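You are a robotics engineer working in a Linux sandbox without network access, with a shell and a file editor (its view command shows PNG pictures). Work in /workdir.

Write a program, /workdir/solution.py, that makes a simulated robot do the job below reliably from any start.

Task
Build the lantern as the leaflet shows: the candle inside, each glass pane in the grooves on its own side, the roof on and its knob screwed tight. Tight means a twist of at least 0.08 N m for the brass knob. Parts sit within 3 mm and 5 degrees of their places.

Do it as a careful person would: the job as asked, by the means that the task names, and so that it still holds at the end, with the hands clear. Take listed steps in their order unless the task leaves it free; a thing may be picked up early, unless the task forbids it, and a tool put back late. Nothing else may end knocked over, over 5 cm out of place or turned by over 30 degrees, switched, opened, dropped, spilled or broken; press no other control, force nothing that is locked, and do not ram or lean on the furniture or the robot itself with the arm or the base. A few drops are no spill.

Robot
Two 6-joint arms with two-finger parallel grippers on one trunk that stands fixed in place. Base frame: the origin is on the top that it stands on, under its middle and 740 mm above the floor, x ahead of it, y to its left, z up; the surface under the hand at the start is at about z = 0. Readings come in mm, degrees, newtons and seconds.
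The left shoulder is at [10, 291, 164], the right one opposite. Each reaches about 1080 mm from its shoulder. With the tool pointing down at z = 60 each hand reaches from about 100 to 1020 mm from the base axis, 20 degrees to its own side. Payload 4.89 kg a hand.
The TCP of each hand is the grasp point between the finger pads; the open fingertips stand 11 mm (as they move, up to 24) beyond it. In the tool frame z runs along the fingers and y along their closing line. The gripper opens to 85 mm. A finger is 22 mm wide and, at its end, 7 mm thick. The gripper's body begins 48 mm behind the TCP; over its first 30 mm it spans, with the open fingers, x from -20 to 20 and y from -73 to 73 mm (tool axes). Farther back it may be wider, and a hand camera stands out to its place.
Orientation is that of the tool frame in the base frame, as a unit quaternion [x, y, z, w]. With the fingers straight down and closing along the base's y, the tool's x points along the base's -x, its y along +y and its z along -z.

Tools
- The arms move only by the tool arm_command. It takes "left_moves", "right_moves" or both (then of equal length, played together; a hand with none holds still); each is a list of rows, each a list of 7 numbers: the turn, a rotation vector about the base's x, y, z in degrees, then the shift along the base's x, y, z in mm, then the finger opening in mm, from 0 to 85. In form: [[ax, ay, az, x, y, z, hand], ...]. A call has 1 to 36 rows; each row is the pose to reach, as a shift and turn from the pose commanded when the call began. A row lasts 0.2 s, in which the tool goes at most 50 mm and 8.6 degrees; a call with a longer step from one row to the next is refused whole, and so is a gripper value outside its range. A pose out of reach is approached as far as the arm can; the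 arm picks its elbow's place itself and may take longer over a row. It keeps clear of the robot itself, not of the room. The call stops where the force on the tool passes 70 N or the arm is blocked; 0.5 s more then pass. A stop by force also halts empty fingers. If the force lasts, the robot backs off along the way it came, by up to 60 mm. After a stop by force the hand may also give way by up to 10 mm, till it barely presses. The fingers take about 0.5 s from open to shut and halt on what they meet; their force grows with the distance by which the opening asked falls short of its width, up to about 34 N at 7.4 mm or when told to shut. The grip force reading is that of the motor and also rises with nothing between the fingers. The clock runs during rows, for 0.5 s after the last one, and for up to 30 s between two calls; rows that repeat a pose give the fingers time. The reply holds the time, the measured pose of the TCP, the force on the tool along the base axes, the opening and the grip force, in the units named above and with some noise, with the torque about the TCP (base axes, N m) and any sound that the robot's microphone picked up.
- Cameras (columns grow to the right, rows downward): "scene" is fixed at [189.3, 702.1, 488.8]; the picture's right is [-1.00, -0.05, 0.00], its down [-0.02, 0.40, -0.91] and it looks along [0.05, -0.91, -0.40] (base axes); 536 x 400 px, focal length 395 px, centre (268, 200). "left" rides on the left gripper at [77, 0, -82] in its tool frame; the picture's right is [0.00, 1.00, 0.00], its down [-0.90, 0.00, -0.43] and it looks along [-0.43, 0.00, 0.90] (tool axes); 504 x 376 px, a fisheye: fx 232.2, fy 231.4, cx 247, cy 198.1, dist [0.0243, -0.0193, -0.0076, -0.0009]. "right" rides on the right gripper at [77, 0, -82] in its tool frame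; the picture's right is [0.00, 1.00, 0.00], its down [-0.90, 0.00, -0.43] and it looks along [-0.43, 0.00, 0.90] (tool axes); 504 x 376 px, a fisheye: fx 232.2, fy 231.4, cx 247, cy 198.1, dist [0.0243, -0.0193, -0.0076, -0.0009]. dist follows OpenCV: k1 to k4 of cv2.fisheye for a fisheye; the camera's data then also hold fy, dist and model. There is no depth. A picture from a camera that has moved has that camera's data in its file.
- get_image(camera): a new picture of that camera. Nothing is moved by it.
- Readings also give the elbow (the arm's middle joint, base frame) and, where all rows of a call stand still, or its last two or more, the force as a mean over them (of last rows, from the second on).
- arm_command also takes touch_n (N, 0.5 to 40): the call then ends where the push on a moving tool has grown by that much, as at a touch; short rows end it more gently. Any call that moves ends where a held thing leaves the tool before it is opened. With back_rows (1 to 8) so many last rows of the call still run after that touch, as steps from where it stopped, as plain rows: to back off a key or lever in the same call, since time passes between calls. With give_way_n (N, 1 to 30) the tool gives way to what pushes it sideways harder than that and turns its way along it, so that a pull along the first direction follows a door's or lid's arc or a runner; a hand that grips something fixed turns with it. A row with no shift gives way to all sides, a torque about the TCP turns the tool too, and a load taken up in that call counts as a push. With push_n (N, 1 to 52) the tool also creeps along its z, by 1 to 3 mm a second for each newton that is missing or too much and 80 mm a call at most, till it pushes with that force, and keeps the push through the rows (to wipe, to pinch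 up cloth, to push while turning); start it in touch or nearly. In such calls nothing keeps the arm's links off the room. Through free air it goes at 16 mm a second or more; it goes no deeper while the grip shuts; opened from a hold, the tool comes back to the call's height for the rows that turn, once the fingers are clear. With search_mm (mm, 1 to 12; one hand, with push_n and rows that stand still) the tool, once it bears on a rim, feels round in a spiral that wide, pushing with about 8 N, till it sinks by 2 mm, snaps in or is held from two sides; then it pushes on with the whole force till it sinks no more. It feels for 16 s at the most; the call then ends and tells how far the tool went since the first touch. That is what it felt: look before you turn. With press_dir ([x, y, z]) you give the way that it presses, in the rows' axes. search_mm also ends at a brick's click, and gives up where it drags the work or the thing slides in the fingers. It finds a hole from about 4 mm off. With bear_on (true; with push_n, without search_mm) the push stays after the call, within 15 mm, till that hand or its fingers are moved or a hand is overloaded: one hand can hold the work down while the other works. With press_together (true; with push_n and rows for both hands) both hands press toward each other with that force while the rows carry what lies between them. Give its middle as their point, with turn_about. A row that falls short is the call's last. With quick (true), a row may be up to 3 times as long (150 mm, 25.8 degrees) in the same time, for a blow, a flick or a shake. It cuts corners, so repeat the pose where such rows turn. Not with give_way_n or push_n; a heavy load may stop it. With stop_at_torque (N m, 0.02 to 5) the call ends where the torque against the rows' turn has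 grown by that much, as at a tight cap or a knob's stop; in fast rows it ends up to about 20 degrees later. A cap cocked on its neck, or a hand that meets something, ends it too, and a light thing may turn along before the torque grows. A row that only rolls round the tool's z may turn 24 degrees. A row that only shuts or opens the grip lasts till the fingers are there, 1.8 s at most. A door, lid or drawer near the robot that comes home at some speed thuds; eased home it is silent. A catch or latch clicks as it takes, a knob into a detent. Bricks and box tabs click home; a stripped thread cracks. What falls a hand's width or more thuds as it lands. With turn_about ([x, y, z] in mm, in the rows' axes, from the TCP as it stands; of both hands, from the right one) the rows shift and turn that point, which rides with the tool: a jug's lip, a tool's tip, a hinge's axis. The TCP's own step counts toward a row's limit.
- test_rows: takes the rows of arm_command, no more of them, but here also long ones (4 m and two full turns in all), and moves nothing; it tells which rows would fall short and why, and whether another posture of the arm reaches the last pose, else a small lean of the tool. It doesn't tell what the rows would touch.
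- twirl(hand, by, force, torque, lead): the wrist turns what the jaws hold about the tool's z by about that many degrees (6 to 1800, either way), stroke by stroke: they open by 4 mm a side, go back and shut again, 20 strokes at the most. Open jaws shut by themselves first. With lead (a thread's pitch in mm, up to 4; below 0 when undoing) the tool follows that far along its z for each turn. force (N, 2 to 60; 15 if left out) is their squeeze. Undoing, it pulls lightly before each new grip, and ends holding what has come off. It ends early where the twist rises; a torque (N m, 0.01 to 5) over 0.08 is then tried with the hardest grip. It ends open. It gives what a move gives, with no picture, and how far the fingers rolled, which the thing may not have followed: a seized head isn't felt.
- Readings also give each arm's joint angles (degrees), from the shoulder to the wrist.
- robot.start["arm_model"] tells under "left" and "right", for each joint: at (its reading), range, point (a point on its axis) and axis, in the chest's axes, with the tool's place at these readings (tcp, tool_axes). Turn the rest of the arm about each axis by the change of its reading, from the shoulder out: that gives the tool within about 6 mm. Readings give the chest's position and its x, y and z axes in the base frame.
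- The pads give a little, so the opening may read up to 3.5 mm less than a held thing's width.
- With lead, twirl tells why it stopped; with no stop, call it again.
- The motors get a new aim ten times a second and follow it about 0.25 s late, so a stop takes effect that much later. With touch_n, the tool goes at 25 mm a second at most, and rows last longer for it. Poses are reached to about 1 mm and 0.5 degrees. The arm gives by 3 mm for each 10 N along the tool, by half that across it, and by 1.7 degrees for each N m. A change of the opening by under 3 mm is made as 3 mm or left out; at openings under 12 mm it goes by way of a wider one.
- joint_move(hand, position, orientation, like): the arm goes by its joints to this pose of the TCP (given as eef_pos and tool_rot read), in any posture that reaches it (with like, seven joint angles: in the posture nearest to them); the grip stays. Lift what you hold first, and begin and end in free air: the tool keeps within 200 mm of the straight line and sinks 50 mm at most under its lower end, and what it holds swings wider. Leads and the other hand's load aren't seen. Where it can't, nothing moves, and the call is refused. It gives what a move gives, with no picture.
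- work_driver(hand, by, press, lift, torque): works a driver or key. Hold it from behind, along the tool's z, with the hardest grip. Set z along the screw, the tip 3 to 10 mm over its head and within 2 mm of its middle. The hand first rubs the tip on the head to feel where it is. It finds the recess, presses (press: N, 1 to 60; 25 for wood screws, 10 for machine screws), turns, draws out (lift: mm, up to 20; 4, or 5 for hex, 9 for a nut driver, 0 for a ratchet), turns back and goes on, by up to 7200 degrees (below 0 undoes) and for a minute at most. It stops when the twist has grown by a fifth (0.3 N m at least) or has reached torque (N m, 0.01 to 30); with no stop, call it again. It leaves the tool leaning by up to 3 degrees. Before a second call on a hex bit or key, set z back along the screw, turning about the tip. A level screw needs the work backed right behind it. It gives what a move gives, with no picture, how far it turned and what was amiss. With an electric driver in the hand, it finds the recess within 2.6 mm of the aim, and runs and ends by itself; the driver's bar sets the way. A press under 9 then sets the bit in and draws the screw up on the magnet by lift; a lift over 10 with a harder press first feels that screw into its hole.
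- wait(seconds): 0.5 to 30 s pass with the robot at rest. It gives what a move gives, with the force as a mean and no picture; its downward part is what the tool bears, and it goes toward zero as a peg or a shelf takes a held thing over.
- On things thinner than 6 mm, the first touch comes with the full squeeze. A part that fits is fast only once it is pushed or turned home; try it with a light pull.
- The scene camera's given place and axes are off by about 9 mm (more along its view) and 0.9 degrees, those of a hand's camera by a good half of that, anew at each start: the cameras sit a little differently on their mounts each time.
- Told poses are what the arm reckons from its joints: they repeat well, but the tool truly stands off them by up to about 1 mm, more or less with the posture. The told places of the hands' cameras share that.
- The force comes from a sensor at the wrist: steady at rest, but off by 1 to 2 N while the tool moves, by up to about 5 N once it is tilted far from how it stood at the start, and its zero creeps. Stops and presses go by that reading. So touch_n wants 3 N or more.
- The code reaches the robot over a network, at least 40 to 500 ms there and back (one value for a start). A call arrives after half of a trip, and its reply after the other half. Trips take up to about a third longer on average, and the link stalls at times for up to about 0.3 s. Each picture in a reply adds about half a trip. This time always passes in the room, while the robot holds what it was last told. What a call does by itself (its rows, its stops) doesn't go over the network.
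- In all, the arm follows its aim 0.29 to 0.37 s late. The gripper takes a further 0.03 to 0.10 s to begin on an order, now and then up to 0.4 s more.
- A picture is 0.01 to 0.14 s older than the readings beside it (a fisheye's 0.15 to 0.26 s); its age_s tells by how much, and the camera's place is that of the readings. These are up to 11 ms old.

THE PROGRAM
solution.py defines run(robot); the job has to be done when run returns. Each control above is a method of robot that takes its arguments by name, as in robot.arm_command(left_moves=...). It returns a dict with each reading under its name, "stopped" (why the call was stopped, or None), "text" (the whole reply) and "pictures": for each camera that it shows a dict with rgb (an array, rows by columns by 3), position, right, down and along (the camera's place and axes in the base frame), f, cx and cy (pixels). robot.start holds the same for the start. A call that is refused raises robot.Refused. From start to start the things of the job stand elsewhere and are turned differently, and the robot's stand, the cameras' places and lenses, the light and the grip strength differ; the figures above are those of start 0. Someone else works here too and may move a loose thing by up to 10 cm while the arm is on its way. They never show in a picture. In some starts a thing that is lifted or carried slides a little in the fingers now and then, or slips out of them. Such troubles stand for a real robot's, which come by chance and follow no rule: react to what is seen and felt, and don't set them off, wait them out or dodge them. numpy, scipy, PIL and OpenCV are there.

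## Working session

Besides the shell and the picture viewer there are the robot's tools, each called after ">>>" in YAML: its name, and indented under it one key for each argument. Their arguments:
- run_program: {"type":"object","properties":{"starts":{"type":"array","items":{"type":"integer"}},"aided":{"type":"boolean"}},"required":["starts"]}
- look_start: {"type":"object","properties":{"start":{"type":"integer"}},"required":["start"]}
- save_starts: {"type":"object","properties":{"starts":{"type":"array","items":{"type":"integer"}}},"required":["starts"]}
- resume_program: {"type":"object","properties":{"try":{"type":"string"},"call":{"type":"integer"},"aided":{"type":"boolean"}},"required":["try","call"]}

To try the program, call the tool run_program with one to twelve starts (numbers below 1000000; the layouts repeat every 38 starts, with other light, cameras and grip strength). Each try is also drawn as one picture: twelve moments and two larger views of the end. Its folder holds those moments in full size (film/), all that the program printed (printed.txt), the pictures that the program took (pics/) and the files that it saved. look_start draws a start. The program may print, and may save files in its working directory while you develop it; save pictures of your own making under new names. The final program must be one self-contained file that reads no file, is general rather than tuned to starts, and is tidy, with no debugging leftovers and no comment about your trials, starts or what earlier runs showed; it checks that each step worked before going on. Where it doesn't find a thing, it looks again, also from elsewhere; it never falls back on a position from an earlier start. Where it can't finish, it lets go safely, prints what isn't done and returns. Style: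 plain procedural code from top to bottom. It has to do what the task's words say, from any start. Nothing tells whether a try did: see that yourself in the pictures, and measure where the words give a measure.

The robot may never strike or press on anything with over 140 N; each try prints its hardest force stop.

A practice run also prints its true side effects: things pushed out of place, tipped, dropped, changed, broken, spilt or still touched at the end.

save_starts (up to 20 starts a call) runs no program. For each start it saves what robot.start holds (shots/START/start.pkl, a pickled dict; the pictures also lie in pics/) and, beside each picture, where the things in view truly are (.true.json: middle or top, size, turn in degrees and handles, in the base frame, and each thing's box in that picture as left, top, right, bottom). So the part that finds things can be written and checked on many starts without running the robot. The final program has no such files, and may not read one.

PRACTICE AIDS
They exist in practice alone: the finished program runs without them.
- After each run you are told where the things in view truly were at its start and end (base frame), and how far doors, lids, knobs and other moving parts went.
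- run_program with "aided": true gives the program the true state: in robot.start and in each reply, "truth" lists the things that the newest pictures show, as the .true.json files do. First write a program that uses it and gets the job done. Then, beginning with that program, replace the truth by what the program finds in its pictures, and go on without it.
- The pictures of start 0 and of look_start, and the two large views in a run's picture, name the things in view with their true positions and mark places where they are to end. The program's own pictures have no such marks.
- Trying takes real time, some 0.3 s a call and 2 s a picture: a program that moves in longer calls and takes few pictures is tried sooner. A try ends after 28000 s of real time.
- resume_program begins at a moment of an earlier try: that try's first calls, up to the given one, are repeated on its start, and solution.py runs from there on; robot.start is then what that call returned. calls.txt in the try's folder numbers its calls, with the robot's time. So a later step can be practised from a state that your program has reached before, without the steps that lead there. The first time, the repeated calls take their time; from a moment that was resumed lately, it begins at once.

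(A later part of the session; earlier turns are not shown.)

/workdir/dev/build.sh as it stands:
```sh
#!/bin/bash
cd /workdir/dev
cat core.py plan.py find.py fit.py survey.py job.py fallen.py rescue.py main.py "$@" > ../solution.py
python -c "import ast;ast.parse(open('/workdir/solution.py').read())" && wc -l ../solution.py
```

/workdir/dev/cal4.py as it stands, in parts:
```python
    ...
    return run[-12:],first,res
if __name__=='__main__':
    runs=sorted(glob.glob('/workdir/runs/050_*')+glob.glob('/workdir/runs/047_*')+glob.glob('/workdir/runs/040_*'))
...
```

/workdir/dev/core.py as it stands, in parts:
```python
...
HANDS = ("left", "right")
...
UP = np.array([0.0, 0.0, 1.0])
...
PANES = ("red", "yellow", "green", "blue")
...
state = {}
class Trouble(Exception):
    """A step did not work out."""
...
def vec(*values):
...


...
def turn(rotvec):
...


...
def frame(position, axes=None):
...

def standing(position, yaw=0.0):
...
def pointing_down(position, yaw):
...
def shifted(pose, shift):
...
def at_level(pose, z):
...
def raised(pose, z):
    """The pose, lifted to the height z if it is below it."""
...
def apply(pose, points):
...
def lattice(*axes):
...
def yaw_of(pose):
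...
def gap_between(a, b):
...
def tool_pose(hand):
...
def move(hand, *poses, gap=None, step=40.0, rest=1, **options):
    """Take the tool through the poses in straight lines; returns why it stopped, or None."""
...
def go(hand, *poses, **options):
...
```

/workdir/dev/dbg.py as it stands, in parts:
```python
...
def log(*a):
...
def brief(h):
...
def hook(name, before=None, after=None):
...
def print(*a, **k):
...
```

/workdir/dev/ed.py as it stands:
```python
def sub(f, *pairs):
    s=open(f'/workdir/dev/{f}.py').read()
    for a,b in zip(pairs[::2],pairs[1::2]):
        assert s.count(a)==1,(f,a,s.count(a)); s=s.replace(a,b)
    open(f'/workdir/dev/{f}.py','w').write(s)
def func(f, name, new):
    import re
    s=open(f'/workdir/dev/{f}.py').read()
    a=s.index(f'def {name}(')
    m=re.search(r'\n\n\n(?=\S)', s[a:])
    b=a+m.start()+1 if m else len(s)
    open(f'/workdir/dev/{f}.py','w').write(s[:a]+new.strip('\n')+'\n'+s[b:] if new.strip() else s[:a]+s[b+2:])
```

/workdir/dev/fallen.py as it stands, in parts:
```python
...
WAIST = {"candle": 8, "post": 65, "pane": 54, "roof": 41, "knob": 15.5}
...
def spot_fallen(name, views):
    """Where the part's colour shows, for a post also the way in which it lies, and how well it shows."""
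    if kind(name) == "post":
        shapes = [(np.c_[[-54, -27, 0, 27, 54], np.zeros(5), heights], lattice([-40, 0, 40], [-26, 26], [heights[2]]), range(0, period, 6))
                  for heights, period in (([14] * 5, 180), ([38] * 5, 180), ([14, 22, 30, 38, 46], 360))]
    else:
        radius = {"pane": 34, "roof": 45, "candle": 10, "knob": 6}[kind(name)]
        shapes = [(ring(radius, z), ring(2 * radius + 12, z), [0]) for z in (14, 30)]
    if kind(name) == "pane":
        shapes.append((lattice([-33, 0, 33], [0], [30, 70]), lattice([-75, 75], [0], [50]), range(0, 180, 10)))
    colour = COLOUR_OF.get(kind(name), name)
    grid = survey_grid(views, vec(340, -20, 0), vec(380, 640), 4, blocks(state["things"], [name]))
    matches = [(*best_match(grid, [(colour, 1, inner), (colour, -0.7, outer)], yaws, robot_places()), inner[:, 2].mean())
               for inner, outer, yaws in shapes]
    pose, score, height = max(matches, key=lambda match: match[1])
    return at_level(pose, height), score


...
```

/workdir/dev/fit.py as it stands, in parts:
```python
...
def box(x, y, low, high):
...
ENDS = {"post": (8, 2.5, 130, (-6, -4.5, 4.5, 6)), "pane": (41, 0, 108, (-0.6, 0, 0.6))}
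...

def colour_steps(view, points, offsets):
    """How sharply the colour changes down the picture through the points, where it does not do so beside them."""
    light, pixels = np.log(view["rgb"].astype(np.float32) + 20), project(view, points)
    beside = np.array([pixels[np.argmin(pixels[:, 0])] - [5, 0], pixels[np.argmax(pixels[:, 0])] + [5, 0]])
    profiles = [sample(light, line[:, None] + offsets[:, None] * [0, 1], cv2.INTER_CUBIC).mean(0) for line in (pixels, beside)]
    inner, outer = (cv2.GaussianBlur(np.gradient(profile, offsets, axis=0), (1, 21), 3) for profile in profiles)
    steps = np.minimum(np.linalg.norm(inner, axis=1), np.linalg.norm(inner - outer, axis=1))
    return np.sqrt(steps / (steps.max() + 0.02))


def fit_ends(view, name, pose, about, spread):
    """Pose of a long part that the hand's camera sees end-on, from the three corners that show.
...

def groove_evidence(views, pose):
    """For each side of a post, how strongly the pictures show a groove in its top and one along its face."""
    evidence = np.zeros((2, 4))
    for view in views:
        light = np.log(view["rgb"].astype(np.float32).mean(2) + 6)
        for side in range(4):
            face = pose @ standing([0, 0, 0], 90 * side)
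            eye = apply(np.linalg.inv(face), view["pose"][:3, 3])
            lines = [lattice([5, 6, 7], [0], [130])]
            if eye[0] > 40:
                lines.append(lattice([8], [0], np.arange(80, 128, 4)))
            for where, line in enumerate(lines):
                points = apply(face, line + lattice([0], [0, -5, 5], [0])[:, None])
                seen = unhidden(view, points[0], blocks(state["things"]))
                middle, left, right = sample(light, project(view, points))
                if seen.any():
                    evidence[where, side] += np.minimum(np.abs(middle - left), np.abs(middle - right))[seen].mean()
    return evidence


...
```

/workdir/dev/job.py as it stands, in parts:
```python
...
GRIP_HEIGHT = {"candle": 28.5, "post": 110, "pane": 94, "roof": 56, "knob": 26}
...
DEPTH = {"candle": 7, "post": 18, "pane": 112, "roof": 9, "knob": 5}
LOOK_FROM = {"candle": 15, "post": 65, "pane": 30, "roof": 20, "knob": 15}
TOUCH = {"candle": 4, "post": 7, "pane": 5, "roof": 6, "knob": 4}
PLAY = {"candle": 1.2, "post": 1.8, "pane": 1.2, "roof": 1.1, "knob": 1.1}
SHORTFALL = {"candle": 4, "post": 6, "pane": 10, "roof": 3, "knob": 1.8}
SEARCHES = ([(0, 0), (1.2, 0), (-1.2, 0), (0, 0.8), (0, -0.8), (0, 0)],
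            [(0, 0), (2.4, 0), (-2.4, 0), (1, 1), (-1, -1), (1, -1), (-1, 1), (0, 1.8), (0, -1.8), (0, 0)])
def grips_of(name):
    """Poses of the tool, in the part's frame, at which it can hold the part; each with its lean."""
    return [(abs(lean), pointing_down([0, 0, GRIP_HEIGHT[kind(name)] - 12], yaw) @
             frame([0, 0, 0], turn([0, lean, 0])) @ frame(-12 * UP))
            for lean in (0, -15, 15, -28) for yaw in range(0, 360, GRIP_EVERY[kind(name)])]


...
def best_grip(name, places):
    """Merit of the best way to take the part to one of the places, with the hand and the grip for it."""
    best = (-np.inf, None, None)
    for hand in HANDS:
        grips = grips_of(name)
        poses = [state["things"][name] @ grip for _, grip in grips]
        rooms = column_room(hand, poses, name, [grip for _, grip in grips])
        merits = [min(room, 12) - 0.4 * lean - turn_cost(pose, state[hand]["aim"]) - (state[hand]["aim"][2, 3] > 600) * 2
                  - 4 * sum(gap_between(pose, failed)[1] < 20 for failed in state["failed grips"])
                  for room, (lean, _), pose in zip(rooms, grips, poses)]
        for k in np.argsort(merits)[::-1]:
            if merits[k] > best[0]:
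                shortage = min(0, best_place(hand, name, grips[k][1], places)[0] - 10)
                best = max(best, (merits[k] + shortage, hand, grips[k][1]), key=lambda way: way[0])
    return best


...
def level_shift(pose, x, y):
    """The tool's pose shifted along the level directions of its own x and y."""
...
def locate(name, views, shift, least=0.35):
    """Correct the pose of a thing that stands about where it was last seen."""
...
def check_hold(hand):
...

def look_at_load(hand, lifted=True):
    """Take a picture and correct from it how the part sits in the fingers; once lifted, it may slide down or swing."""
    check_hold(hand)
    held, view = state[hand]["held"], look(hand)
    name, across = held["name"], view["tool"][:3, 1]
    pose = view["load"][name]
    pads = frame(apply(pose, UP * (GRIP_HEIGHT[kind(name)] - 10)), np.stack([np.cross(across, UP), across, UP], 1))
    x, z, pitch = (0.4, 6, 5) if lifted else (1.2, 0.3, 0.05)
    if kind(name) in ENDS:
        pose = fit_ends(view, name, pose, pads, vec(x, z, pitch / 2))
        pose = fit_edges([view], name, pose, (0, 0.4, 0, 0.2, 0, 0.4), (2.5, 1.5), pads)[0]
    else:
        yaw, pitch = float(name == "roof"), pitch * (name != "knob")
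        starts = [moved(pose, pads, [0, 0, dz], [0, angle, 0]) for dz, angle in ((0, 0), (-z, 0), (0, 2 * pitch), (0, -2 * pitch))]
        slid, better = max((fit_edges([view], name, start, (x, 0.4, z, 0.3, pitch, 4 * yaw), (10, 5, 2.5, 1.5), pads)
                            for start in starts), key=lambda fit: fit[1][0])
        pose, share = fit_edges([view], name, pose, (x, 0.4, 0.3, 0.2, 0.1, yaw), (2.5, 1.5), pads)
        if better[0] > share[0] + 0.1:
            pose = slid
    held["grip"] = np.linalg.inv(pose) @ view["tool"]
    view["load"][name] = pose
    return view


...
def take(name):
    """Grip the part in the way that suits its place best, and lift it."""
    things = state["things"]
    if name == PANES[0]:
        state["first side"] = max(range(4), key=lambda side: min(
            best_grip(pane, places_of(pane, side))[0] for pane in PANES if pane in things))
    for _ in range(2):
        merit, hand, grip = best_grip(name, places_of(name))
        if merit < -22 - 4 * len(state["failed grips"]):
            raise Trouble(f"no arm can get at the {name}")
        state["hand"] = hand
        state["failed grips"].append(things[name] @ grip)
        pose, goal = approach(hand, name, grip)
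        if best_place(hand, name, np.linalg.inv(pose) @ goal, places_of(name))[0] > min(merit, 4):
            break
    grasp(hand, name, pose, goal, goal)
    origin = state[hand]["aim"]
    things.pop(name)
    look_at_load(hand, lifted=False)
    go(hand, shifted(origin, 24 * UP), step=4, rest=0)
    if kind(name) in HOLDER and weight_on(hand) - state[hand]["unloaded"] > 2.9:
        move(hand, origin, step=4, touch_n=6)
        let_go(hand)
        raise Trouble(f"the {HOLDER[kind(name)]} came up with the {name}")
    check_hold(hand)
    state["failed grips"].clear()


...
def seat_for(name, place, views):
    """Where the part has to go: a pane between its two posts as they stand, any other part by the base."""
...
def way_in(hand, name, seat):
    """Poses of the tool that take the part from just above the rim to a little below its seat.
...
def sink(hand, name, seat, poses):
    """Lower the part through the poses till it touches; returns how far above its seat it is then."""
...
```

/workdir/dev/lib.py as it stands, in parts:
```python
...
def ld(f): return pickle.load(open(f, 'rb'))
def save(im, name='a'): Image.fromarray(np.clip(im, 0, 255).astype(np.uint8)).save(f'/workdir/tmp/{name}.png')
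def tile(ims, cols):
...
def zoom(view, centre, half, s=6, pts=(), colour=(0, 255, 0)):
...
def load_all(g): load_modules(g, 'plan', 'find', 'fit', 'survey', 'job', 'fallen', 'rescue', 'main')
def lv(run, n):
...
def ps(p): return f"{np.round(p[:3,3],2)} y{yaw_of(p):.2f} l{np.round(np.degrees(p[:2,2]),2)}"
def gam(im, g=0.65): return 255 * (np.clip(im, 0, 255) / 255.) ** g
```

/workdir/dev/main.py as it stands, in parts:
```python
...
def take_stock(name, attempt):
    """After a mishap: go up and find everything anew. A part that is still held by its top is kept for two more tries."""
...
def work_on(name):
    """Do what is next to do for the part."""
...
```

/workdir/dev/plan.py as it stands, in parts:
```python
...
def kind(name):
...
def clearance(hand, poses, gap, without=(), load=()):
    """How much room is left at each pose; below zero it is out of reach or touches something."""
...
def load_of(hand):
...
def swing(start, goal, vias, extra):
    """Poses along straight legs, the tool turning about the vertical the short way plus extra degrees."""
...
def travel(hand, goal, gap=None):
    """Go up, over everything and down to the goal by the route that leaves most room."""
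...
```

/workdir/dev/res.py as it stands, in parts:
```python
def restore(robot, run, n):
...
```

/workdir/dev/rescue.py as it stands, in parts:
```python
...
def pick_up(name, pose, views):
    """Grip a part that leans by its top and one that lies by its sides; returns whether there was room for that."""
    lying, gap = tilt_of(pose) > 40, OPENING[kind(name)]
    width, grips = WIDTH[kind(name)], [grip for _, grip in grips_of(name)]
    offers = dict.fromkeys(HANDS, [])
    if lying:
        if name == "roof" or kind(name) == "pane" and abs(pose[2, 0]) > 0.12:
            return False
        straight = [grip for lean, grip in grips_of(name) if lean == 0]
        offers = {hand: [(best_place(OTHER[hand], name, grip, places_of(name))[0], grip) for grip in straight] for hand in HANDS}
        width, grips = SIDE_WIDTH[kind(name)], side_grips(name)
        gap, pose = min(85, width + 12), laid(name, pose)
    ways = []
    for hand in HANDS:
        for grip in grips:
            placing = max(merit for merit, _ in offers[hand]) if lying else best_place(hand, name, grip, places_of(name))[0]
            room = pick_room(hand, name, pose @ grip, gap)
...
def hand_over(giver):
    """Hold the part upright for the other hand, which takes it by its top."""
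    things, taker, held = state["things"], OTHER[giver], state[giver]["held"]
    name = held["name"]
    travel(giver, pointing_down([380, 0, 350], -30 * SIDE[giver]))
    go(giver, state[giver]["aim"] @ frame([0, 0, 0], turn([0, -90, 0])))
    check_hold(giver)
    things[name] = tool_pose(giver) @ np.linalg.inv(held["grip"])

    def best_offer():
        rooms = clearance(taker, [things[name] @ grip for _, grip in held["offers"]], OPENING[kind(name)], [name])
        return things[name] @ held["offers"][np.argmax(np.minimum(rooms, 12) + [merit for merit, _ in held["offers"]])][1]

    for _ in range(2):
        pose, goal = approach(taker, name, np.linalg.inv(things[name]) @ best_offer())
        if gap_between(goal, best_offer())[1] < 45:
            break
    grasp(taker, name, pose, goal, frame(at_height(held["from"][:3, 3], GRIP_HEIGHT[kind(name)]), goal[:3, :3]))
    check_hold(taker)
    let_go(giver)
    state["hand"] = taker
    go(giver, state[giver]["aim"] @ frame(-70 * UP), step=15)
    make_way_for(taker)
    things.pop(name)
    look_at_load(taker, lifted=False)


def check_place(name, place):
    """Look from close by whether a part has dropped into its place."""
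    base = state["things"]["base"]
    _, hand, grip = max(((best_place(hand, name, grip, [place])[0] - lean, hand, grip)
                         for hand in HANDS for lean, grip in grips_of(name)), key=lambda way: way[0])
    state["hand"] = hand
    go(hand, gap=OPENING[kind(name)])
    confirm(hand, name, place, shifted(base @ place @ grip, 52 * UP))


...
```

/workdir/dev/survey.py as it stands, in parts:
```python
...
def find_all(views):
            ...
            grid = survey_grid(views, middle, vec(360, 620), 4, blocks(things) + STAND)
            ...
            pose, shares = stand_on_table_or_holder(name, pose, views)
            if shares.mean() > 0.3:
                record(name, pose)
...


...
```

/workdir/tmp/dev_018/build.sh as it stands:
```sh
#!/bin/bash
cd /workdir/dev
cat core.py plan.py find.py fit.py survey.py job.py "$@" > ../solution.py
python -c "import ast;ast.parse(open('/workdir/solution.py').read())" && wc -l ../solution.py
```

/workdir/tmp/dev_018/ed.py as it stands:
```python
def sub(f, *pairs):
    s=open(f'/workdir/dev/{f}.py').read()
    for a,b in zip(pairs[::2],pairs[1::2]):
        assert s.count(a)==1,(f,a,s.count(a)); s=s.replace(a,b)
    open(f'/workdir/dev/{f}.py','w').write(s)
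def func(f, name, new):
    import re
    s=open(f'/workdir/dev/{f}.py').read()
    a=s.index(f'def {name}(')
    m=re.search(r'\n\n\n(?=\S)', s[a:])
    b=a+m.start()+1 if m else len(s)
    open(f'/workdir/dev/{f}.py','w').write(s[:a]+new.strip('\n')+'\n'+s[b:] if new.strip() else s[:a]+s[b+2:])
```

```bash
cd /workdir; grep -H "  ends " runs/0{27,28,40,47,50,51,52}_*/log.txt | python3 -c "
import sys,re
n=0
for l in sys.stdin:
    m=re.search(r'd\[ *(\S+) +(\S+) *\] pitch (\S+) \| err \[ *(\S+) +(\S+) +(\S+?) *\]',l)
    if not m: continue
    n+=1
    d=float(m[2]); e=[float(m[k]) for k in (4,5,6)]
    if (abs(e[2])>2.5 or d<-5) and abs(e[0])<15 and abs(e[1])<15: print(l.strip()[5:150])
print(n)
"
cd dev; cat > t.py <<'EOF'
from lib import *
load_all(globals())
run='052_start166'
ims=[]
for n in (33,34,35):
    v=lv(run,n); pose=v['load']['post 2']
    T=min([t for t in v['truth'] if t['name']=='grooved post'],key=lambda t:np.linalg.norm(apply(pose,65*UP)-t['centre']))
    tp=frame(vec(*T['centre'])-65*UP,pose[:3,:3])
    ims.append(zoom(v,apply(pose,75*UP),50,5,apply(tp,box(8,8,2.5,130))))
save(gam(tile(ims,3)))
EOF
PYTHONPATH=.:$PYTHONPATH python t.py
```

```text
027_start56/log.txt:[374]   ends yellow v71 d[ -0.1 -11.1] pitch -0.0 | err [-0.2 -1.1 -4.8] yaw 0.6 tilt 0
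027_start56/log.txt:[378]   ends yellow v72 d[0.  1.2] pitch 0.0 | err [ 0.5 -0.8 -3.8] yaw 0.4 tilt 0
027_start56/log.txt:[411]   ends green v77 d[-0.1 -0.3] pitch 2.5 | err [-1.2 -0.4 15.5] yaw 0.0 tilt 0
027_start56/log.txt:[415]   ends green v78 d[ 0.  -0.3] pitch 0.0 | err [-2.3 -0.6 14.5] yaw -0.5 tilt 3
027_start56/log.txt:[426]   ends green v79 d[-0.1  0.3] pitch 0.3 | err [-2.6 -0.3 15.6] yaw -0.3 tilt 3
027_start56/log.txt:[430]   ends green v80 d[ 0.1 -2.4] pitch -0.2 | err [-1.7 -0.7 12.4] yaw -0.2 tilt 3
027_start56/log.txt:[463]   ends green v85 d[ 0.  -0.3] pitch 0.0 | err [-1.5 -0.6 12.5] yaw -0.0 tilt 3
027_start56/log.txt:[467]   ends green v86 d[-0.  -0.3] pitch -0.2 | err [-2.2 -0.3 11.8] yaw 0.1 tilt 3
027_start56/log.txt:[478]   ends green v87 d[ -0.1 -12. ] pitch -0.8 | err [-1.6 -0.6  0.2] yaw 0.6 tilt 2
027_start58/log.txt:[355]   ends yellow v69 d[-0.2 -9.3] pitch 0.2 | err [ 2.  -1.  -1.1] yaw 0.4 tilt 0
027_start62/log.txt:[263]   ends red v54 d[-0.5 -2.4] pitch 0.2 | err [ 0.5  1.3 -2.9] yaw 0.1 tilt 0
027_start65/log.txt:[257]   ends red v52 d[-0.2 -2.7] pitch 0.2 | err [ 1.8 -0.  -3.1] yaw -0.1 tilt 0
027_start65/log.txt:[293]   ends yellow v58 d[-0.2 -8.7] pitch 0.0 | err [ 0.4 -1.3 -3.7] yaw -0.0 tilt 1
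027_start65/log.txt:[297]   ends yellow v59 d[-0.1  0.6] pitch -0.2 | err [ 0.9 -1.2 -3.6] yaw 0.0 tilt 1
027_start67/log.txt:[315]   ends yellow v58 d[-0.2 -3.9] pitch 0.3 | err [ 0.8 -2.1 -4.5] yaw -0.7 tilt 0
027_start67/log.txt:[319]   ends yellow v59 d[-0.1  0.6] pitch 0.2 | err [ 0.2 -1.9 -3.5] yaw -1.0 tilt 0
027_start68/log.txt:[188]   ends post 3 v40 d[ 0.  -5.7] pitch 0.2 | err [-0.6 -0.2  5.9] yaw 0.1 tilt 0
027_start68/log.txt:[192]   ends post 3 v41 d[ 0. -0.] pitch 0.0 | err [-0.3  0.1  6.2] yaw 0.1 tilt 1
027_start70/log.txt:[125]   ends post 1 v28 d[0.1 0.6] pitch -0.5 | err [-0.7  0.6  3.2] yaw 0.2 tilt 0
027_start70/log.txt:[273]   ends red v52 d[-0.   1.2] pitch 3.8 | err [ 0.  -0.4 23.6] yaw 0.1 tilt 1
027_start70/log.txt:[277]   ends red v53 d[-0.1  0.3] pitch 0.0 | err [-0.8 -1.1 23.3] yaw -0.1 tilt 4
027_start70/log.txt:[292]   ends red v54 d[-0.1 -7.2] pitch 0.2 | err [-0.7 -0.3 16.3] yaw -1.0 tilt 2
027_start70/log.txt:[296]   ends red v55 d[ 0.  -0.3] pitch 0.2 | err [-0.3 -0.8 16. ] yaw -0.8 tilt 2
027_start71/log.txt:[273]   ends red v52 d[-0.2 -2.1] pitch -0.0 | err [ 0.2  1.9 -2.7] yaw -0.4 tilt 1
027_start71/log.txt:[315]   ends yellow v58 d[-0.1 -3.3] pitch 0.0 | err [ 1.7 -0.5 -3.3] yaw -0.4 tilt 0
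028_start75/log.txt:[303]   ends yellow v60 d[-0.3 -4.4] pitch 0.4 | err [ 1.2 -0.9 -4. ] yaw 0.6 tilt 0
028_start75/log.txt:[307]   ends yellow v61 d[0.1 1.2] pitch -0.2 | err [ 1.  -0.7 -2.9] yaw 0.6 tilt 0
028_start81/log.txt:[354]   ends green v64 d[ 0.  -9.2] pitch -0.0 | err [ 3.2  0.6 -9.6] yaw -0.7 tilt 0
028_start81/log.txt:[358]   ends green v65 d[0. 0.] pitch -0.0 | err [ 3.5  0.9 -9.2] yaw -0.7 tilt 0
028_start81/log.txt:[425]   ends green v66 d[ 0.1 -3.6] pitch -0.0 | err [  3.6   1.7 -13.3] yaw 0.1 tilt 1
028_start81/log.txt:[429]   ends green v67 d[ 0.  -0.8] pitch 0.0 | err [  4.3   1.7 -13.4] yaw 0.3 tilt 1
028_start81/log.txt:[465]   ends green v72 d[ -0.1 -14.4] pitch 0.2 | err [  5.2   2.1 -29.9] yaw 0.3 tilt 7
028_start81/log.txt:[469]   ends green v73 d[-0.1 -0.8] pitch 0.2 | err [  5.5   1.7 -30.3] yaw 0.1 tilt 7
028_start81/log.txt:[484]   ends green v74 d[ 0.  -0.4] pitch -0.2 | err [  5.6   2.9 -31.4] yaw 0.5 tilt 7
028_start81/log.txt:[488]   ends green v75 d[-0.1 -0.4] pitch 0.0 | err [  5.    2.2 -31.6] yaw 1.2 tilt 7
028_start81/log.txt:[520]   ends green v80 d[ 0.  -0.8] pitch 0.0 | err [  5.5   3.2 -31.8] yaw 2.0 tilt 7
028_start81/log.txt:[524]   ends green v81 d[ 0. -0.] pitch 0.0 | err [  5.5   3.2 -32.4] yaw 2.3 tilt 7
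028_start81/log.txt:[539]   ends green v82 d[-0.1  0. ] pitch 0.2 | err [  4.8   3.  -32.2] yaw 2.1 tilt 7
028_start81/log.txt:[543]   ends green v83 d[0. 0.] pitch 0.0 | err [  5.6   2.8 -32.4] yaw 2.3 tilt 7
028_start81/log.txt:[571]   ends green v88 d[-0.1 -0.4] pitch -0.0 | err [  5.2   3.5 -33.3] yaw 2.4 tilt 8
028_start81/log.txt:[575]   ends green v89 d[ 0.  -0.4] pitch 0.0 | err [  5.2   3.4 -33.4] yaw 2.6 tilt 8
028_start81/log.txt:[590]   ends green v90 d[0.1 0.8] pitch -0.2 | err [  5.5   4.  -32.2] yaw 2.5 tilt 7
028_start81/log.txt:[594]   ends green v91 d[-0.1 -1.6] pitch -0.0 | err [  5.4   2.8 -34.1] yaw 3.2 tilt 8
028_start81/log.txt:[626]   ends green v96 d[0. 0.] pitch -0.0 | err [  5.4   3.2 -33.6] yaw 2.3 tilt 8
028_start81/log.txt:[630]   ends green v97 d[-0.  0.] pitch 0.0 | err [  5.7   3.6 -33.9] yaw 2.4 tilt 8
028_start81/log.txt:[640]   ends green v98 d[0.1 1.2] pitch -0.0 | err [  5.1   3.4 -32.2] yaw 3.0 tilt 8
028_start81/log.txt:[644]   ends green v99 d[ 0. -2.] pitch -0.0 | err [  5.5   3.8 -35.2] yaw 2.5 tilt 8
028_start81/log.txt:[670]   ends green v104 d[-0. -2.] pitch -0.0 | err [  5.2   3.7 -37. ] yaw 2.8 tilt 9
028_start81/log.txt:[674]   ends green v105 d[ 0. -0.] pitch -0.0 | err [  5.7   3.8 -36.9] yaw 2.9 tilt 9
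028_start81/log.txt:[689]   ends green v106 d[ 0.  -3.6] pitch -0.0 | err [  5.8   4.  -41.1] yaw 2.8 tilt 10
028_start81/log.txt:[693]   ends green v107 d[0.  0.4] pitch 0.0 | err [  6.6   3.4 -40.4] yaw 2.8 tilt 10
028_start83/log.txt:[282]   ends red v52 d[-0.1 -2.8] pitch -0.0 | err [ 2.   2.6 -3.2] yaw -0.4 tilt 0
028_start83/log.txt:[286]   ends red v53 d[-0.3 -0.4] pitch 0.2 | err [ 1.6  2.3 -3.5] yaw -0.2 tilt 0
028_start83/log.txt:[327]   ends yellow v59 d[-0.3 -0.4] pitch -0.0 | err [ 1.5  0.1 -2.6] yaw -0.5 tilt 0
028_start89/log.txt:[297]   ends yellow v58 d[-0.3 -2.4] pitch 0.2 | err [ 0.6 -1.5 -3. ] yaw -0.0 tilt 0
028_start89/log.txt:[301]   ends yellow v59 d[-0.1  0. ] pitch 0.2 | err [ 0.7 -0.9 -2.7] yaw -0.4 tilt 0
028_start90/log.txt:[398]   ends blue v70 d[-0.3 -3.6] pitch 0.2 | err [ 0.8 -1.4 -4. ] yaw 0.1 tilt 0
028_start90/log.txt:[402]   ends blue v71 d[-0.1  0. ] pitch -0.0 | err [ 1.3 -1.8 -4.1] yaw 0.3 tilt 0
028_start94/log.txt:[314]   ends yellow v58 d[-0.1 -2.4] pitch -0.0 | err [ 1.2 -1.1 -2.9] yaw -0.7 tilt 0
028_start94/log.txt:[354]   ends green v64 d[ 0.  -6.4] pitch -0.0 | err [ 0.2  1.4 -1.1] yaw 0.1 tilt 1
028_start94/log.txt:[395]   ends blue v70 d[-0.3 -6.4] pitch 0.2 | err [ 0.8 -0.  -1.5] yaw -0.4 tilt 0
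040_start113/log.txt:[313]   ends yellow v59 d[0.1 1.2] pitch -0.0 | err [-0.8  0.1  2.6] yaw -0.2 tilt 0
040_start115/log.txt:[152]   ends post 2 v34 d[ 0.  -5.2] pitch -0.2 | err [-0.6 -0.  -0.1] yaw 0.5 tilt 1
040_start115/log.txt:[493]   ends red v97 d[0.1 0. ] pitch -0.2 | err [-0.9 -0.6  2.6] yaw -0.6 tilt 0
040_start115/log.txt:[567]   ends green v108 d[  0.6 -18.8] pitch -0.4 | err [-1.2  0.4  0.9] yaw 0.3 tilt 0
040_start115/log.txt:[571]   ends green v109 d[ 0.3 -5.2] pitch -0.0 | err [-0.4 -0.1  0.1] yaw 0.4 tilt 0
040_start121/log.txt:[159]   ends post 2 v34 d[ 0.1 -5.6] pitch -0.4 | err [-0.   0.8  0.5] yaw 0.3 tilt 0
047_start122/log.txt:[121]   ends post 1 v28 d[-0.1 -4. ] pitch 0.2 | err [ 1.5  0.4 -2.6] yaw -0.3 tilt 0
047_start122/log.txt:[381]   ends blue v70 d[ 0.4 -9.6] pitch -0.4 | err [-0.1  1.   1.2] yaw -0.4 tilt 0
047_start126/log.txt:[305]   ends yellow v58 d[ 0.1 -5.6] pitch -0.0 | err [-0.3  0.7  1. ] yaw -0.4 tilt 0
047_start126/log.txt:[384]   ends blue v70 d[ -0.3 -13.6] pitch 0.2 | err [ 0.2 -0.7 -1.5] yaw -0.6 tilt 0
047_start127/log.txt:[358]   ends green v64 d[ -0.  -14.4] pitch -0.0 | err [ -0.1   0.2 -14.4] yaw -0.5 tilt 0
047_start127/log.txt:[362]   ends green v65 d[-0.   1.2] pitch -1.9 | err [  0.8   0.8 -12.9] yaw -0.9 tilt 0
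047_start130/log.txt:[122]   ends post 1 v28 d[-0.  -6.4] pitch 0.2 | err [ 0.5 -0.1  0.3] yaw -0.2 tilt 1
050_start135/log.txt:[316]   ends yellow v58 d[-0.3 -1.2] pitch 0.0 | err [-1.9  0.7  3.4] yaw -0.1 tilt 0
050_start135/log.txt:[320]   ends yellow v59 d[ 0.1 -0. ] pitch -0.2 | err [-1.4  0.3  3.4] yaw -0.2 tilt 0
050_start151/log.txt:[399]   ends yellow v70 d[-0.1 -0. ] pitch -0.0 | err [-0.6  0.5  3.1] yaw -0.3 tilt 0
050_start151/log.txt:[403]   ends yellow v71 d[0.1 0. ] pitch -0.2 | err [-1.   0.5  3.8] yaw 0.4 tilt 0
051_start139/log.txt:[340]   ends post 4 v68 d[ 0. -4.] pitch -0.0 | err [ 0.9 -0.1 -3.7] yaw -0.3 tilt 0
051_start139/log.txt:[481]   ends blue v91 d[0.3 0.8] pitch -0.2 | err [0.8 0.2 7.5] yaw 0.1 tilt 1
051_start139/log.txt:[485]   ends blue v92 d[ 0.  -6.8] pitch -0.2 | err [0.5 0.7 0.7] yaw -0.5 tilt 1
051_start144/log.txt:[351]   ends green v64 d[-0.  -9.2] pitch -0.0 | err [-0.5  0.3  1.3] yaw 0.1 tilt 0
051_start153/log.txt:[235]   ends post 3 v42 d[  0.  -10.4] pitch 0.0 | err [-0.8  0.  -3.3] yaw -0.5 tilt 1
051_start153/log.txt:[239]   ends post 3 v43 d[-0.  0.] pitch -0.0 | err [-0.5 -0.3 -2.9] yaw -0.5 tilt 1
051_start154/log.txt:[353]   ends green v64 d[ -0.1 -16.8] pitch -0.0 | err [ -0.7   0.7 -16.3] yaw -0.8 tilt 1
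051_start154/log.txt:[357]   ends green v65 d[  0. -14.] pitch 0.0 | err [ -1.   -0.  -31.1] yaw -0.7 tilt 1
052_start161/log.txt:[338]   ends green v64 d[ -0. -10.] pitch 0.0 | err [-1.3 -0.2  1. ] yaw 0.2 tilt 0
052_start166/log.txt:[163]   ends post 2 v34 d[-0.1 -5.6] pitch 0.4 | err [-2.9  0.4  9.9] yaw 0.4 tilt 0
052_start166/log.txt:[167]   ends post 2 v35 d[0.1 0.4] pitch 0.0 | err [-2.6  0.8  9.8] yaw 0.4 tilt 1
1961
```

View /workdir/tmp/a.png

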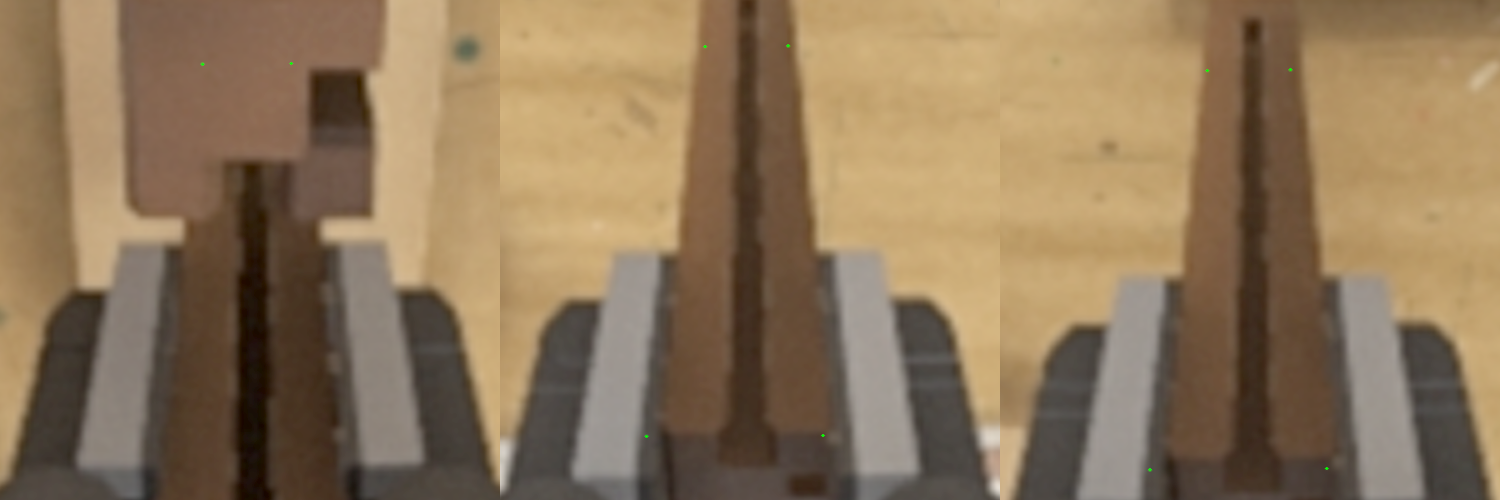

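```bash
cd /workdir/dev; cat > t.py <<'EOF'
from lib import *
load_all(globals())
run='052_start166'
ims=[]
for n in (34,35):
    v=lv(run,n); pose=v['load']['post 2']
    T=min([t for t in v['truth'] if t['name']=='grooved post'],key=lambda t:np.linalg.norm(apply(pose,65*UP)-t['centre']))
    tp=frame(vec(*T['centre'])-65*UP,pose[:3,:3])
    across=v['tool'][:3,1]
    pads = frame(apply(pose, UP * 100), np.stack([np.cross(across, UP), across, UP], 1))
    f=fit_ends(v,'post 2',pose,pads,vec(0.4,6,2.5))
    print(ps(pose),ps(tp),ps(f))
    a=zoom(v,apply(pose,90*UP),90,4,apply(tp,box(8,8,2.5,130)))
    b=zoom(v,apply(pose,90*UP),90,4,apply(f,box(8,8,2.5,130)),(255,0,255))
    m=(b==(255,0,255)).all(-1); a[m]=b[m]
    ims.append(a)
save(gam(tile(ims,2)))
EOF
PYTHONPATH=.:$PYTHONPATH python t.py
```

```text
[293.55  70.78 163.5 ] y92.39 l[-0.05 -0.33] [296.  70. 148.] y92.39 l[-0.05 -0.33] [292.68  70.74 157.91] y92.39 l[ 0.36 -0.31]
[280.07  38.9   87.39] y92.41 l[ 0.12 -0.11] [283.  38.  78.] y92.41 l[ 0.12 -0.11] [280.22  38.9   87.79] y92.41 l[ 0.12 -0.11]
```

View /workdir/tmp/a.png

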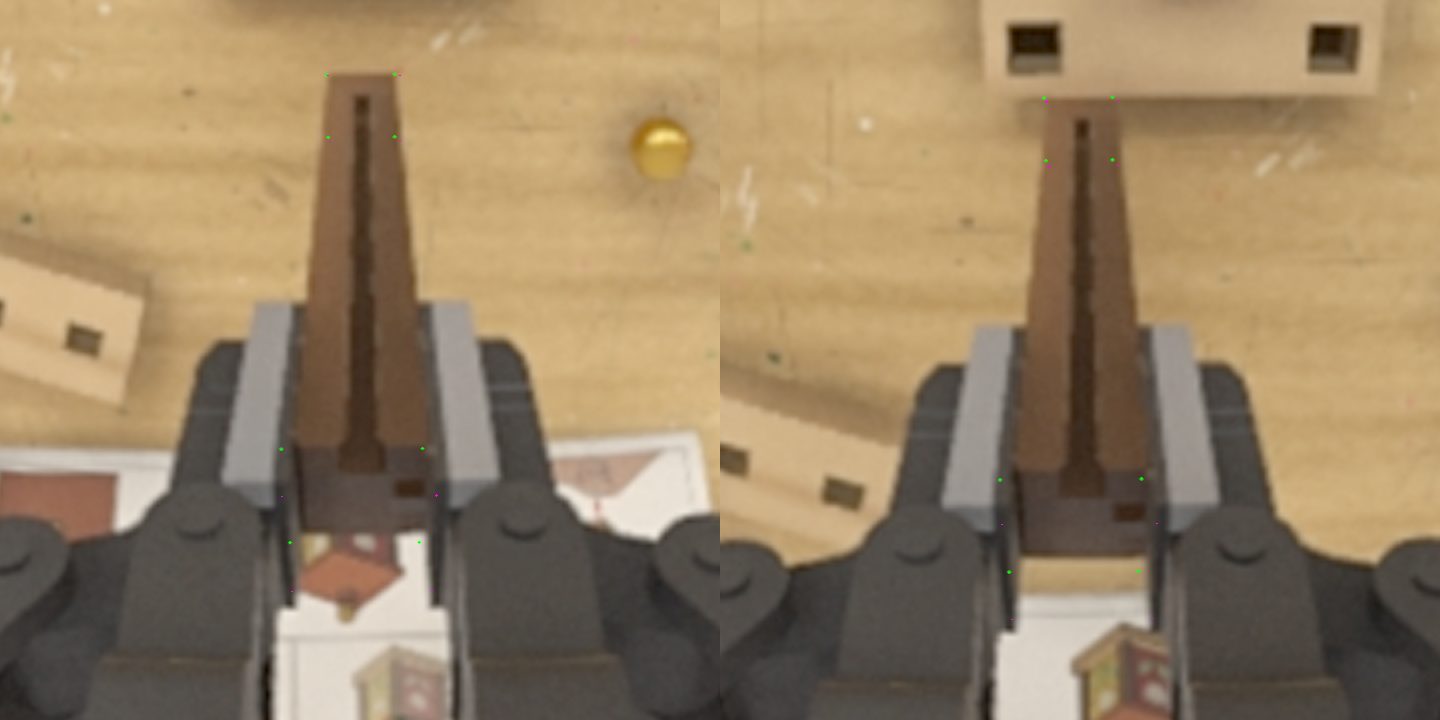

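```bash
cd /workdir/dev; python - <<'EOF'
from ed import *
sub('job','''    """Poses of the tool, in the part's frame, at which it can hold the part; each with its lean."""
    return [(abs(lean), pointing_down([0, 0, GRIP_HEIGHT[kind(name)] - 12], yaw) @
             frame([0, 0, 0], turn([0, lean, 0])) @ frame(-12 * UP))
''','''    """Poses of the tool, in the part's frame, at which it can hold the part; each with how awkward that is."""
    return [(abs(lean) + 10 * (name == "roof" and yaw % 90 > 0),
             pointing_down([0, 0, GRIP_HEIGHT[kind(name)] - 12], yaw) @ frame([0, 0, 0], turn([0, lean, 0])) @ frame(-12 * UP))
''','''0.4 * lean - turn_cost''','''0.4 * cost - turn_cost''','''for room, (lean, _), pose in zip(rooms, grips, poses)]''','''for room, (cost, _), pose in zip(rooms, grips, poses)]''')
sub('rescue','''[grip for lean, grip in grips_of(name) if lean == 0]''','''[grip for cost, grip in grips_of(name) if cost == 0]''',
'''[place])[0] - lean, hand, grip)
                         for hand in HANDS for lean, grip in''','''[place])[0] - cost, hand, grip)
                         for hand in HANDS for cost, grip in''')
EOF
cat > mkends2.py <<'EOF'
from lib import *
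load_all(globals())
import re
D=[]
for f in sorted(glob.glob('/workdir/runs/0[2-5]*_start*/log.txt')):
    run=f.split('/')[-2]
    if run[:3] not in ('027','028','040','047','050','051','052'): continue
    for l in open(f):
        m=re.search(r'ends (post \d|red|green|blue|yellow) v(\d+) d\[ *(\S+) +(\S+) *\] pitch (\S+) \| err \[ *(\S+) +(\S+) +(\S+?) *\]',l)
        if not m: continue
        name,n=m[1],int(m[2]); d=float(m[4]); e=[float(m[k]) for k in (6,7,8)]
        if abs(e[0])>15 or abs(e[1])>15: continue
        if not(abs(d)>2 or abs(e[2])>2.5 or np.random.rand()<0.25): continue
        try: v=lv(run,n)
        except Exception: continue
        pose=v['load'][name]
        if pose[2,3]<20 or run=='028_start81': continue
        T=min([t for t in v['truth'] if t['name']==('glass pane' if name in PANES else 'grooved post')],key=lambda t:np.linalg.norm(apply(pose,60*UP)-t['centre']))
        true=T['centre'][2]-apply(pose,UP*WAIST[kind(name)])[2]
        v={k:x for k,x in v.items() if k not in('picture','truth','colours')}
        D.append((run,n,name,v,true))
pickle.dump(D,open('/workdir/tmp/ends2.pkl','wb')); print(len(D))
EOF
PYTHONPATH=.:$PYTHONPATH python mkends2.py
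grep -h "found post" ../runs/0{47,50,51,52}_*/log.txt | python3 -c "
import sys,re,numpy as np
A=[]
for l in sys.stdin:
    m=re.search(r' q(\S+) \[ *\S+ +\S+ +(\S+?) *\].*err \[ *(\S+) +(\S+) +(\S+?) *\].*tilt (\d+)',l)
    if m: A.append([float(x) for x in m.groups()])
A=np.array(A); good=(np.abs(A[:,2:5]).max(1)<4)&(A[:,5]<4)
print(np.sort(A[good,0])[:30], good.sum()); bad=(np.abs(A[:,2:4]).max(1)>8)|(A[:,5]>10); print(np.sort(A[bad,0]))"
```

```text
410
[0.58 0.6  0.6  0.61 0.61 0.61 0.62 0.63 0.63 0.63 0.64 0.66 0.67 0.67
 0.68 0.69 0.7  0.7  0.7  0.7  0.7  0.7  0.71 0.71 0.71 0.71 0.72 0.72
 0.72 0.72] 423
[0.09 0.11 0.11 0.12 0.12 0.12 0.12 0.13 0.14 0.14 0.14 0.15 0.15 0.15
 0.15 0.15 0.15 0.16 0.16 0.16 0.16 0.17 0.17 0.17 0.17 0.17 0.17 0.17
 0.17 0.17 0.17 0.17 0.17 0.17 0.17 0.18 0.18 0.18 0.18 0.18 0.18 0.18
 0.18 0.19 0.19 0.19 0.19 0.19 0.19 0.19 0.19 0.19 0.19 0.19 0.19 0.19
 0.19 0.19 0.19 0.2  0.2  0.2  0.2  0.2  0.2  0.2  0.2  0.2  0.2  0.2
 0.2  0.2  0.21 0.21 0.21 0.21 0.21 0.21 0.21 0.21 0.21 0.21 0.22 0.22
 0.22 0.22 0.22 0.22 0.22 0.22 0.22 0.22 0.22 0.22 0.23 0.23 0.23 0.23
 0.24 0.24 0.24 0.24 0.24 0.25 0.25 0.25 0.26 0.26 0.27 0.27 0.27 0.27
 0.27 0.28 0.28 0.28 0.29 0.3  0.31 0.32 0.39 0.41 0.41 0.48 0.71]
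```

```bash
cd /workdir/dev; cat > ends2.py <<'EOF'
from lib import *
load_all(globals())
import sys
D=ld('/workdir/tmp/ends2.pkl'); state.update({'things':{},'built':{}})
def ev(tag,kinds=('post','pane')):
    E={'post':[],'pane':[]}; out=[]
    for run,n,name,v,true in D:
        if kind(name) not in kinds: continue
        pose=v['load'][name]; across=v['tool'][:3,1]
        pads = frame(apply(pose, UP * (GRIP_HEIGHT[kind(name)]-10)), np.stack([np.cross(across, UP), across, UP], 1))
        f=fit_ends(v,name,pose,pads,vec(0.4,6,2.5)); e=(f-pose)[2,3]-true
        if true>3: continue
        E[kind(name)].append(e)
        if abs(e)>4.5: out.append(f'{run[:3]}_{run[9:]}v{n}{name[0]} {true:.0f}>{e+true:.0f}')
    print(tag,{k:(len(e),round(float(np.median(np.abs(e))),2),int((np.abs(e)>3).sum()),int((np.abs(e)>4.5).sum())) for k,e in E.items() if e},out,flush=True)
if __name__=='__main__':
    src=open('fit.py').read(); a=src.index('def colour_steps'); b=src.index('def groove_evidence'); src=src[a:b]
    ev('now')
    for k in (9,13):
        exec(src.replace('[5, 0]',f'[{k}, 0]')); ev(f'beside {k}')
    exec(src.replace('steps = np.minimum(np.linalg.norm(inner, axis=1), np.linalg.norm(inner - outer, axis=1))','steps = np.linalg.norm(inner, axis=1)')); ev('none',('post',))
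EOF
time PYTHONPATH=.:$PYTHONPATH python ends2.py
```

```text
now {'post': (199, 0.4, 6, 4), 'pane': (203, 1.0, 24, 12)} ['027_56v71y -6>-12', '027_56v78g -15>-0', '027_56v80g -15>-1', '027_56v86g -12>0', '027_67v58y 1>-5', '027_68v40p -12>-6', '027_68v41p -6>0', '027_70v52r -22>-28', '027_70v53r -23>0', '027_70v54r -23>-8', '027_70v55r -16>-0', '047_127v64g -0>-14', '051_139v91b -7>1', '051_154v64g -0>-17', '052_166v34p -16>-6', '052_166v35p -9>0']
beside 9 {'post': (199, 0.4, 6, 4), 'pane': (203, 1.14, 22, 10)} ['027_56v78g -15>-1', '027_56v80g -15>0', '027_56v86g -12>0', '027_57v80b 1>-8', '027_65v58y -5>-10', '027_67v58y 1>-5', '027_68v40p -12>-6', '027_68v41p -6>0', '027_70v52r -22>-28', '027_70v53r -23>0', '027_70v54r -23>-8', '027_70v55r -16>0', '052_166v34p -16>-6', '052_166v35p -9>0']
beside 13 {'post': (199, 0.4, 6, 4), 'pane': (203, 1.13, 23, 9)} ['027_56v78g -15>0', '027_56v80g -15>-0', '027_56v86g -12>0', '027_57v80b 1>-8', '027_68v40p -12>-6', '027_68v41p -6>0', '027_70v52r -22>-28', '027_70v53r -23>1', '027_70v54r -23>-8', '027_70v55r -16>0', '047_126v58y -7>-0', '052_166v34p -16>-6', '052_166v35p -9>0']
none {'post': (199, 0.4, 9, 8)} ['027_68v40p -12>-6', '027_68v41p -6>0', '028_83v29p -0>-6', '028_83v41p 0>-7', '040_120v29p 0>-6', '047_127v35p 1>-6', '052_166v34p -16>-6', '052_166v35p -9>0']
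real	1m19.883s
user	2m19.395s
sys	0m17.280s
```

```bash
cd /workdir/dev; python - <<'EOF'
from ed import *
sub('fit','[5, 0], pixels[np.argmax(pixels[:, 0])] + [5, 0]','[9, 0], pixels[np.argmax(pixels[:, 0])] + [9, 0]')
sub('job','''def look_at_load(hand, lifted=True):
    """Take a picture and correct from it how the part sits in the fingers; once lifted, it may slide down or swing."""
''','''def look_at_load(hand, leeway=CARRIED):
    """Take a picture and correct from it how the part sits in the fingers; leeway is how far it may be off, slide and swing."""
''','''(0.4, 6, 5) if lifted else (1.2, 0.3, 0.05)''','leeway',
'''look_at_load(hand, lifted=False)''','look_at_load(hand, JUST_GRIPPED)',
'''SEARCHES = (''','''JUST_GRIPPED, CARRIED, SOUNDED = (1.2, 0.3, 0.05), (0.4, 6, 5), (0.4, 0.5, 5)
SEARCHES = (''')
sub('rescue','look_at_load(taker, lifted=False)','look_at_load(taker, JUST_GRIPPED)')
func('job','feel_in','''
def sound(hand):
    """Touch a free spot of the table with the foot of the held part, to feel how far it has slid in the fingers."""
    arm, held = state[hand], state[hand]["held"]
    part = arm["aim"] @ np.linalg.inv(held["grip"])
    poses = [standing(spot, yaw_of(part)) @ held["grip"] for spot in lattice(range(120, 481, 40), range(-280, 281, 40), [0])]
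    rooms = clearance(hand, [shifted(pose, rise * UP) for pose in poses for rise in (0, 50, 110)], arm["gap"], load=load_of(hand))
    merits = [min(room, 25) - 0.03 * gap_between(pose, part)[0] for room, pose in zip(rooms.reshape(-1, 3).min(1), poses)]
    goal = poses[np.argmax(merits)]
    travel(hand, shifted(goal, 30 * UP))
    if not move(hand, shifted(goal, -35 * UP), step=1, touch_n=4):
        raise Trouble(f"the {held['name']} does not touch the table")
    check_hold(hand)
    held["grip"] = shifted(held["grip"], UP * (tool_pose(hand) @ np.linalg.inv(held["grip"]))[2, 3])


def hover(hand, name, place, leeway):
    """Hold the part just above its place, a long one a little aside, and take a picture."""
    base = state["things"]["base"]
    above = shifted(base @ place @ state[hand]["held"]["grip"], UP * (DEPTH[kind(name)] + LOOK_FROM[kind(name)]))
    asides = [level_shift(above, 0, side * 14 * (kind(name) in ENDS)) for side in (1, -1)]
    travel(hand, min(asides, key=lambda pose: gap_between(pose, base)[0]))
    return look_at_load(hand, leeway)


def feel_in(hand, name, place, search):
    """Look from close by and try the offsets of the search in turn; returns whether the part has gone in."""
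    held, depth, long = state[hand]["held"], DEPTH[kind(name)], kind(name) in ENDS
    views = [hover(hand, name, place, CARRIED)]
    if long and (search is not SEARCHES[0] or held["grip"][2, 3] > GRIP_HEIGHT[kind(name)] + 4):
        sound(hand)
        views = [hover(hand, name, place, SOUNDED)]
    if name != "roof":
        locate("base", views, 1.0, 0.3)
    seat, rim = seat_for(name, place, views), depth
    way = way_in(hand, name, seat)
    top = at_level(way[0], state[hand]["aim"][2, 3])
    go(hand, top, rest=0)
    if long and move(hand, way[0], step=4, rest=0, touch_n=TOUCH[kind(name)]):
        go(hand, top, step=4)
        return False
    for x, y in PLAY[kind(name)] * np.array(search):
        poses = [level_shift(pose, x, y) for pose in way]
        above = sink(hand, name, seat, poses)
        if above < rim - depth + SHORTFALL[kind(name)]:
            return True
        rim = max(rim, above)
        go(hand, raised(state[hand]["aim"], poses[0][2, 3]), step=4, rest=0)
        if kind(name) == "pane" and above < depth - 15:
            break
    return False
''')
sub('survey','if shares.mean() > 0.3:','if shares.mean() > (0.45 if kind(name) == "post" else 0.3):')
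sub('fallen','''        shapes = [(np.c_[[-54, -27, 0, 27, 54], np.zeros(5), heights], lattice([-40, 0, 40], [-26, 26], [heights[2]]), range(0, period, 6))
                  for heights, period in (([14] * 5, 180), ([38] * 5, 180), ([14, 22, 30, 38, 46], 360))]
''','''        lines = [np.linspace([-half, 0, low], [half, 0, high], 5)
                 for half, low, high in ((54, 14, 14), (54, 38, 38), (54, 14, 46), (44, 22, 86), (30, 22, 118))]
        shapes = [(line, np.r_[line[::2] + [0, 26, 0], line[::2] - [0, 26, 0]], range(0, 360 if np.ptp(line[:, 2]) else 180, 6))
                  for line in lines]
''')
EOF
cat >> dbg.py <<'EOF'
hook('sound', lambda h: log('SOUND', ps(state[h]['held']['grip'])), lambda r, h: log('  sounded', ps(state[h]['held']['grip']), brief(h)))
EOF
cat > t.py <<'EOF'
from lib import *
load_all(globals())
import time
for run,n in (('052_start166',210),('052_start166',249),('052_start166',286),('052_start166',323)):
    state.update(ld(f'/workdir/runs/{run}/state{n}.pkl'))
    if 'views' not in ld(f'/workdir/runs/{run}/state{n}.pkl'):
        ids={210:range(37,45),323:range(62,70)}[n]; S=dict(state)
        S['views']=[lv(run,k) for k in ids]; state.update(S); state['doubtful']={'post 2'}
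    state['things'].pop('post 2',None)
    t=time.time(); p,s=spot_fallen('post 2',state['views']); print(n,ps(p),s,time.time()-t)
EOF
PYTHONPATH=.:$PYTHONPATH python t.py; cat res.py y.py
```

```text
210 [248.  24.  70.] y180.00 l[0. 0.] 0.6163040995597839 62.0969500541687
249 [244.  24.  70.] y180.00 l[0. 0.] 0.5805670022964478 58.33246088027954
286 [248.  24.  70.] y180.00 l[0. 0.] 0.6610252261161804 56.056442975997925
323 [248.  24.  70.] y180.00 l[0. 0.] 0.6174407005310059 58.39417099952698
def restore(robot, run, n):
    s = pickle.load(open(f'/workdir/runs/{run}/v{n:03d}.pkl', 'rb'))['state'] if n < 1000 else pickle.load(open(f'/workdir/runs/{run}/state{n-1000}.pkl', 'rb'))
    state.update({'handled': set(s['doubtful']), **s}); state['robot'] = Counted(robot); order('wait', seconds=0.5); DBG['n'] = 200
def tr(h, tag, *names):
    r = state['robot'].get_image(camera=h)
    log(tag, brief(h), [(t['name'], t['centre'], t['yaw'], t['tilt']) for t in r['truth'] if any(n in t['name'] for n in names)])
def finish(name, n=0, sure=False):
    while name not in state['built'] and n<6:
        try:
            if not sure: take_stock(name,n)
            else: work_on(name)
            sure=True
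        except Trouble as e: print(f'At the {name}: {e}'); n+=1; sure=False
    log('RESULT',name,name in state['built'],n)
def run(robot):
    try:
        restore(robot,'035_start22',170); finish('red')
    except Exception: log('END crash',traceback.format_exc())
```

```bash
cd /workdir/dev; cat > y.py <<'EOF'
def finish(name, n=0, sure=False):
    while name not in state['built'] and n<6:
        try:
            if not sure: take_stock(name,n)
            else: work_on(name)
            sure=True
        except Trouble as e: print(f'At the {name}: {e}'); n+=1; sure=False
    log('RESULT',name,name in state['built'],n)
def run(robot):
    try:
        if robot.start['time_s']<345:
            restore(robot,'052_start166',34); finish('post 2',0,True)
        else:
            restore(robot,'052_start166',36); finish('post 2')
    except Exception: log('END crash',traceback.format_exc())
EOF
./build.sh dbg.py res.py y.py
```

```text
1978 ../solution.py
```

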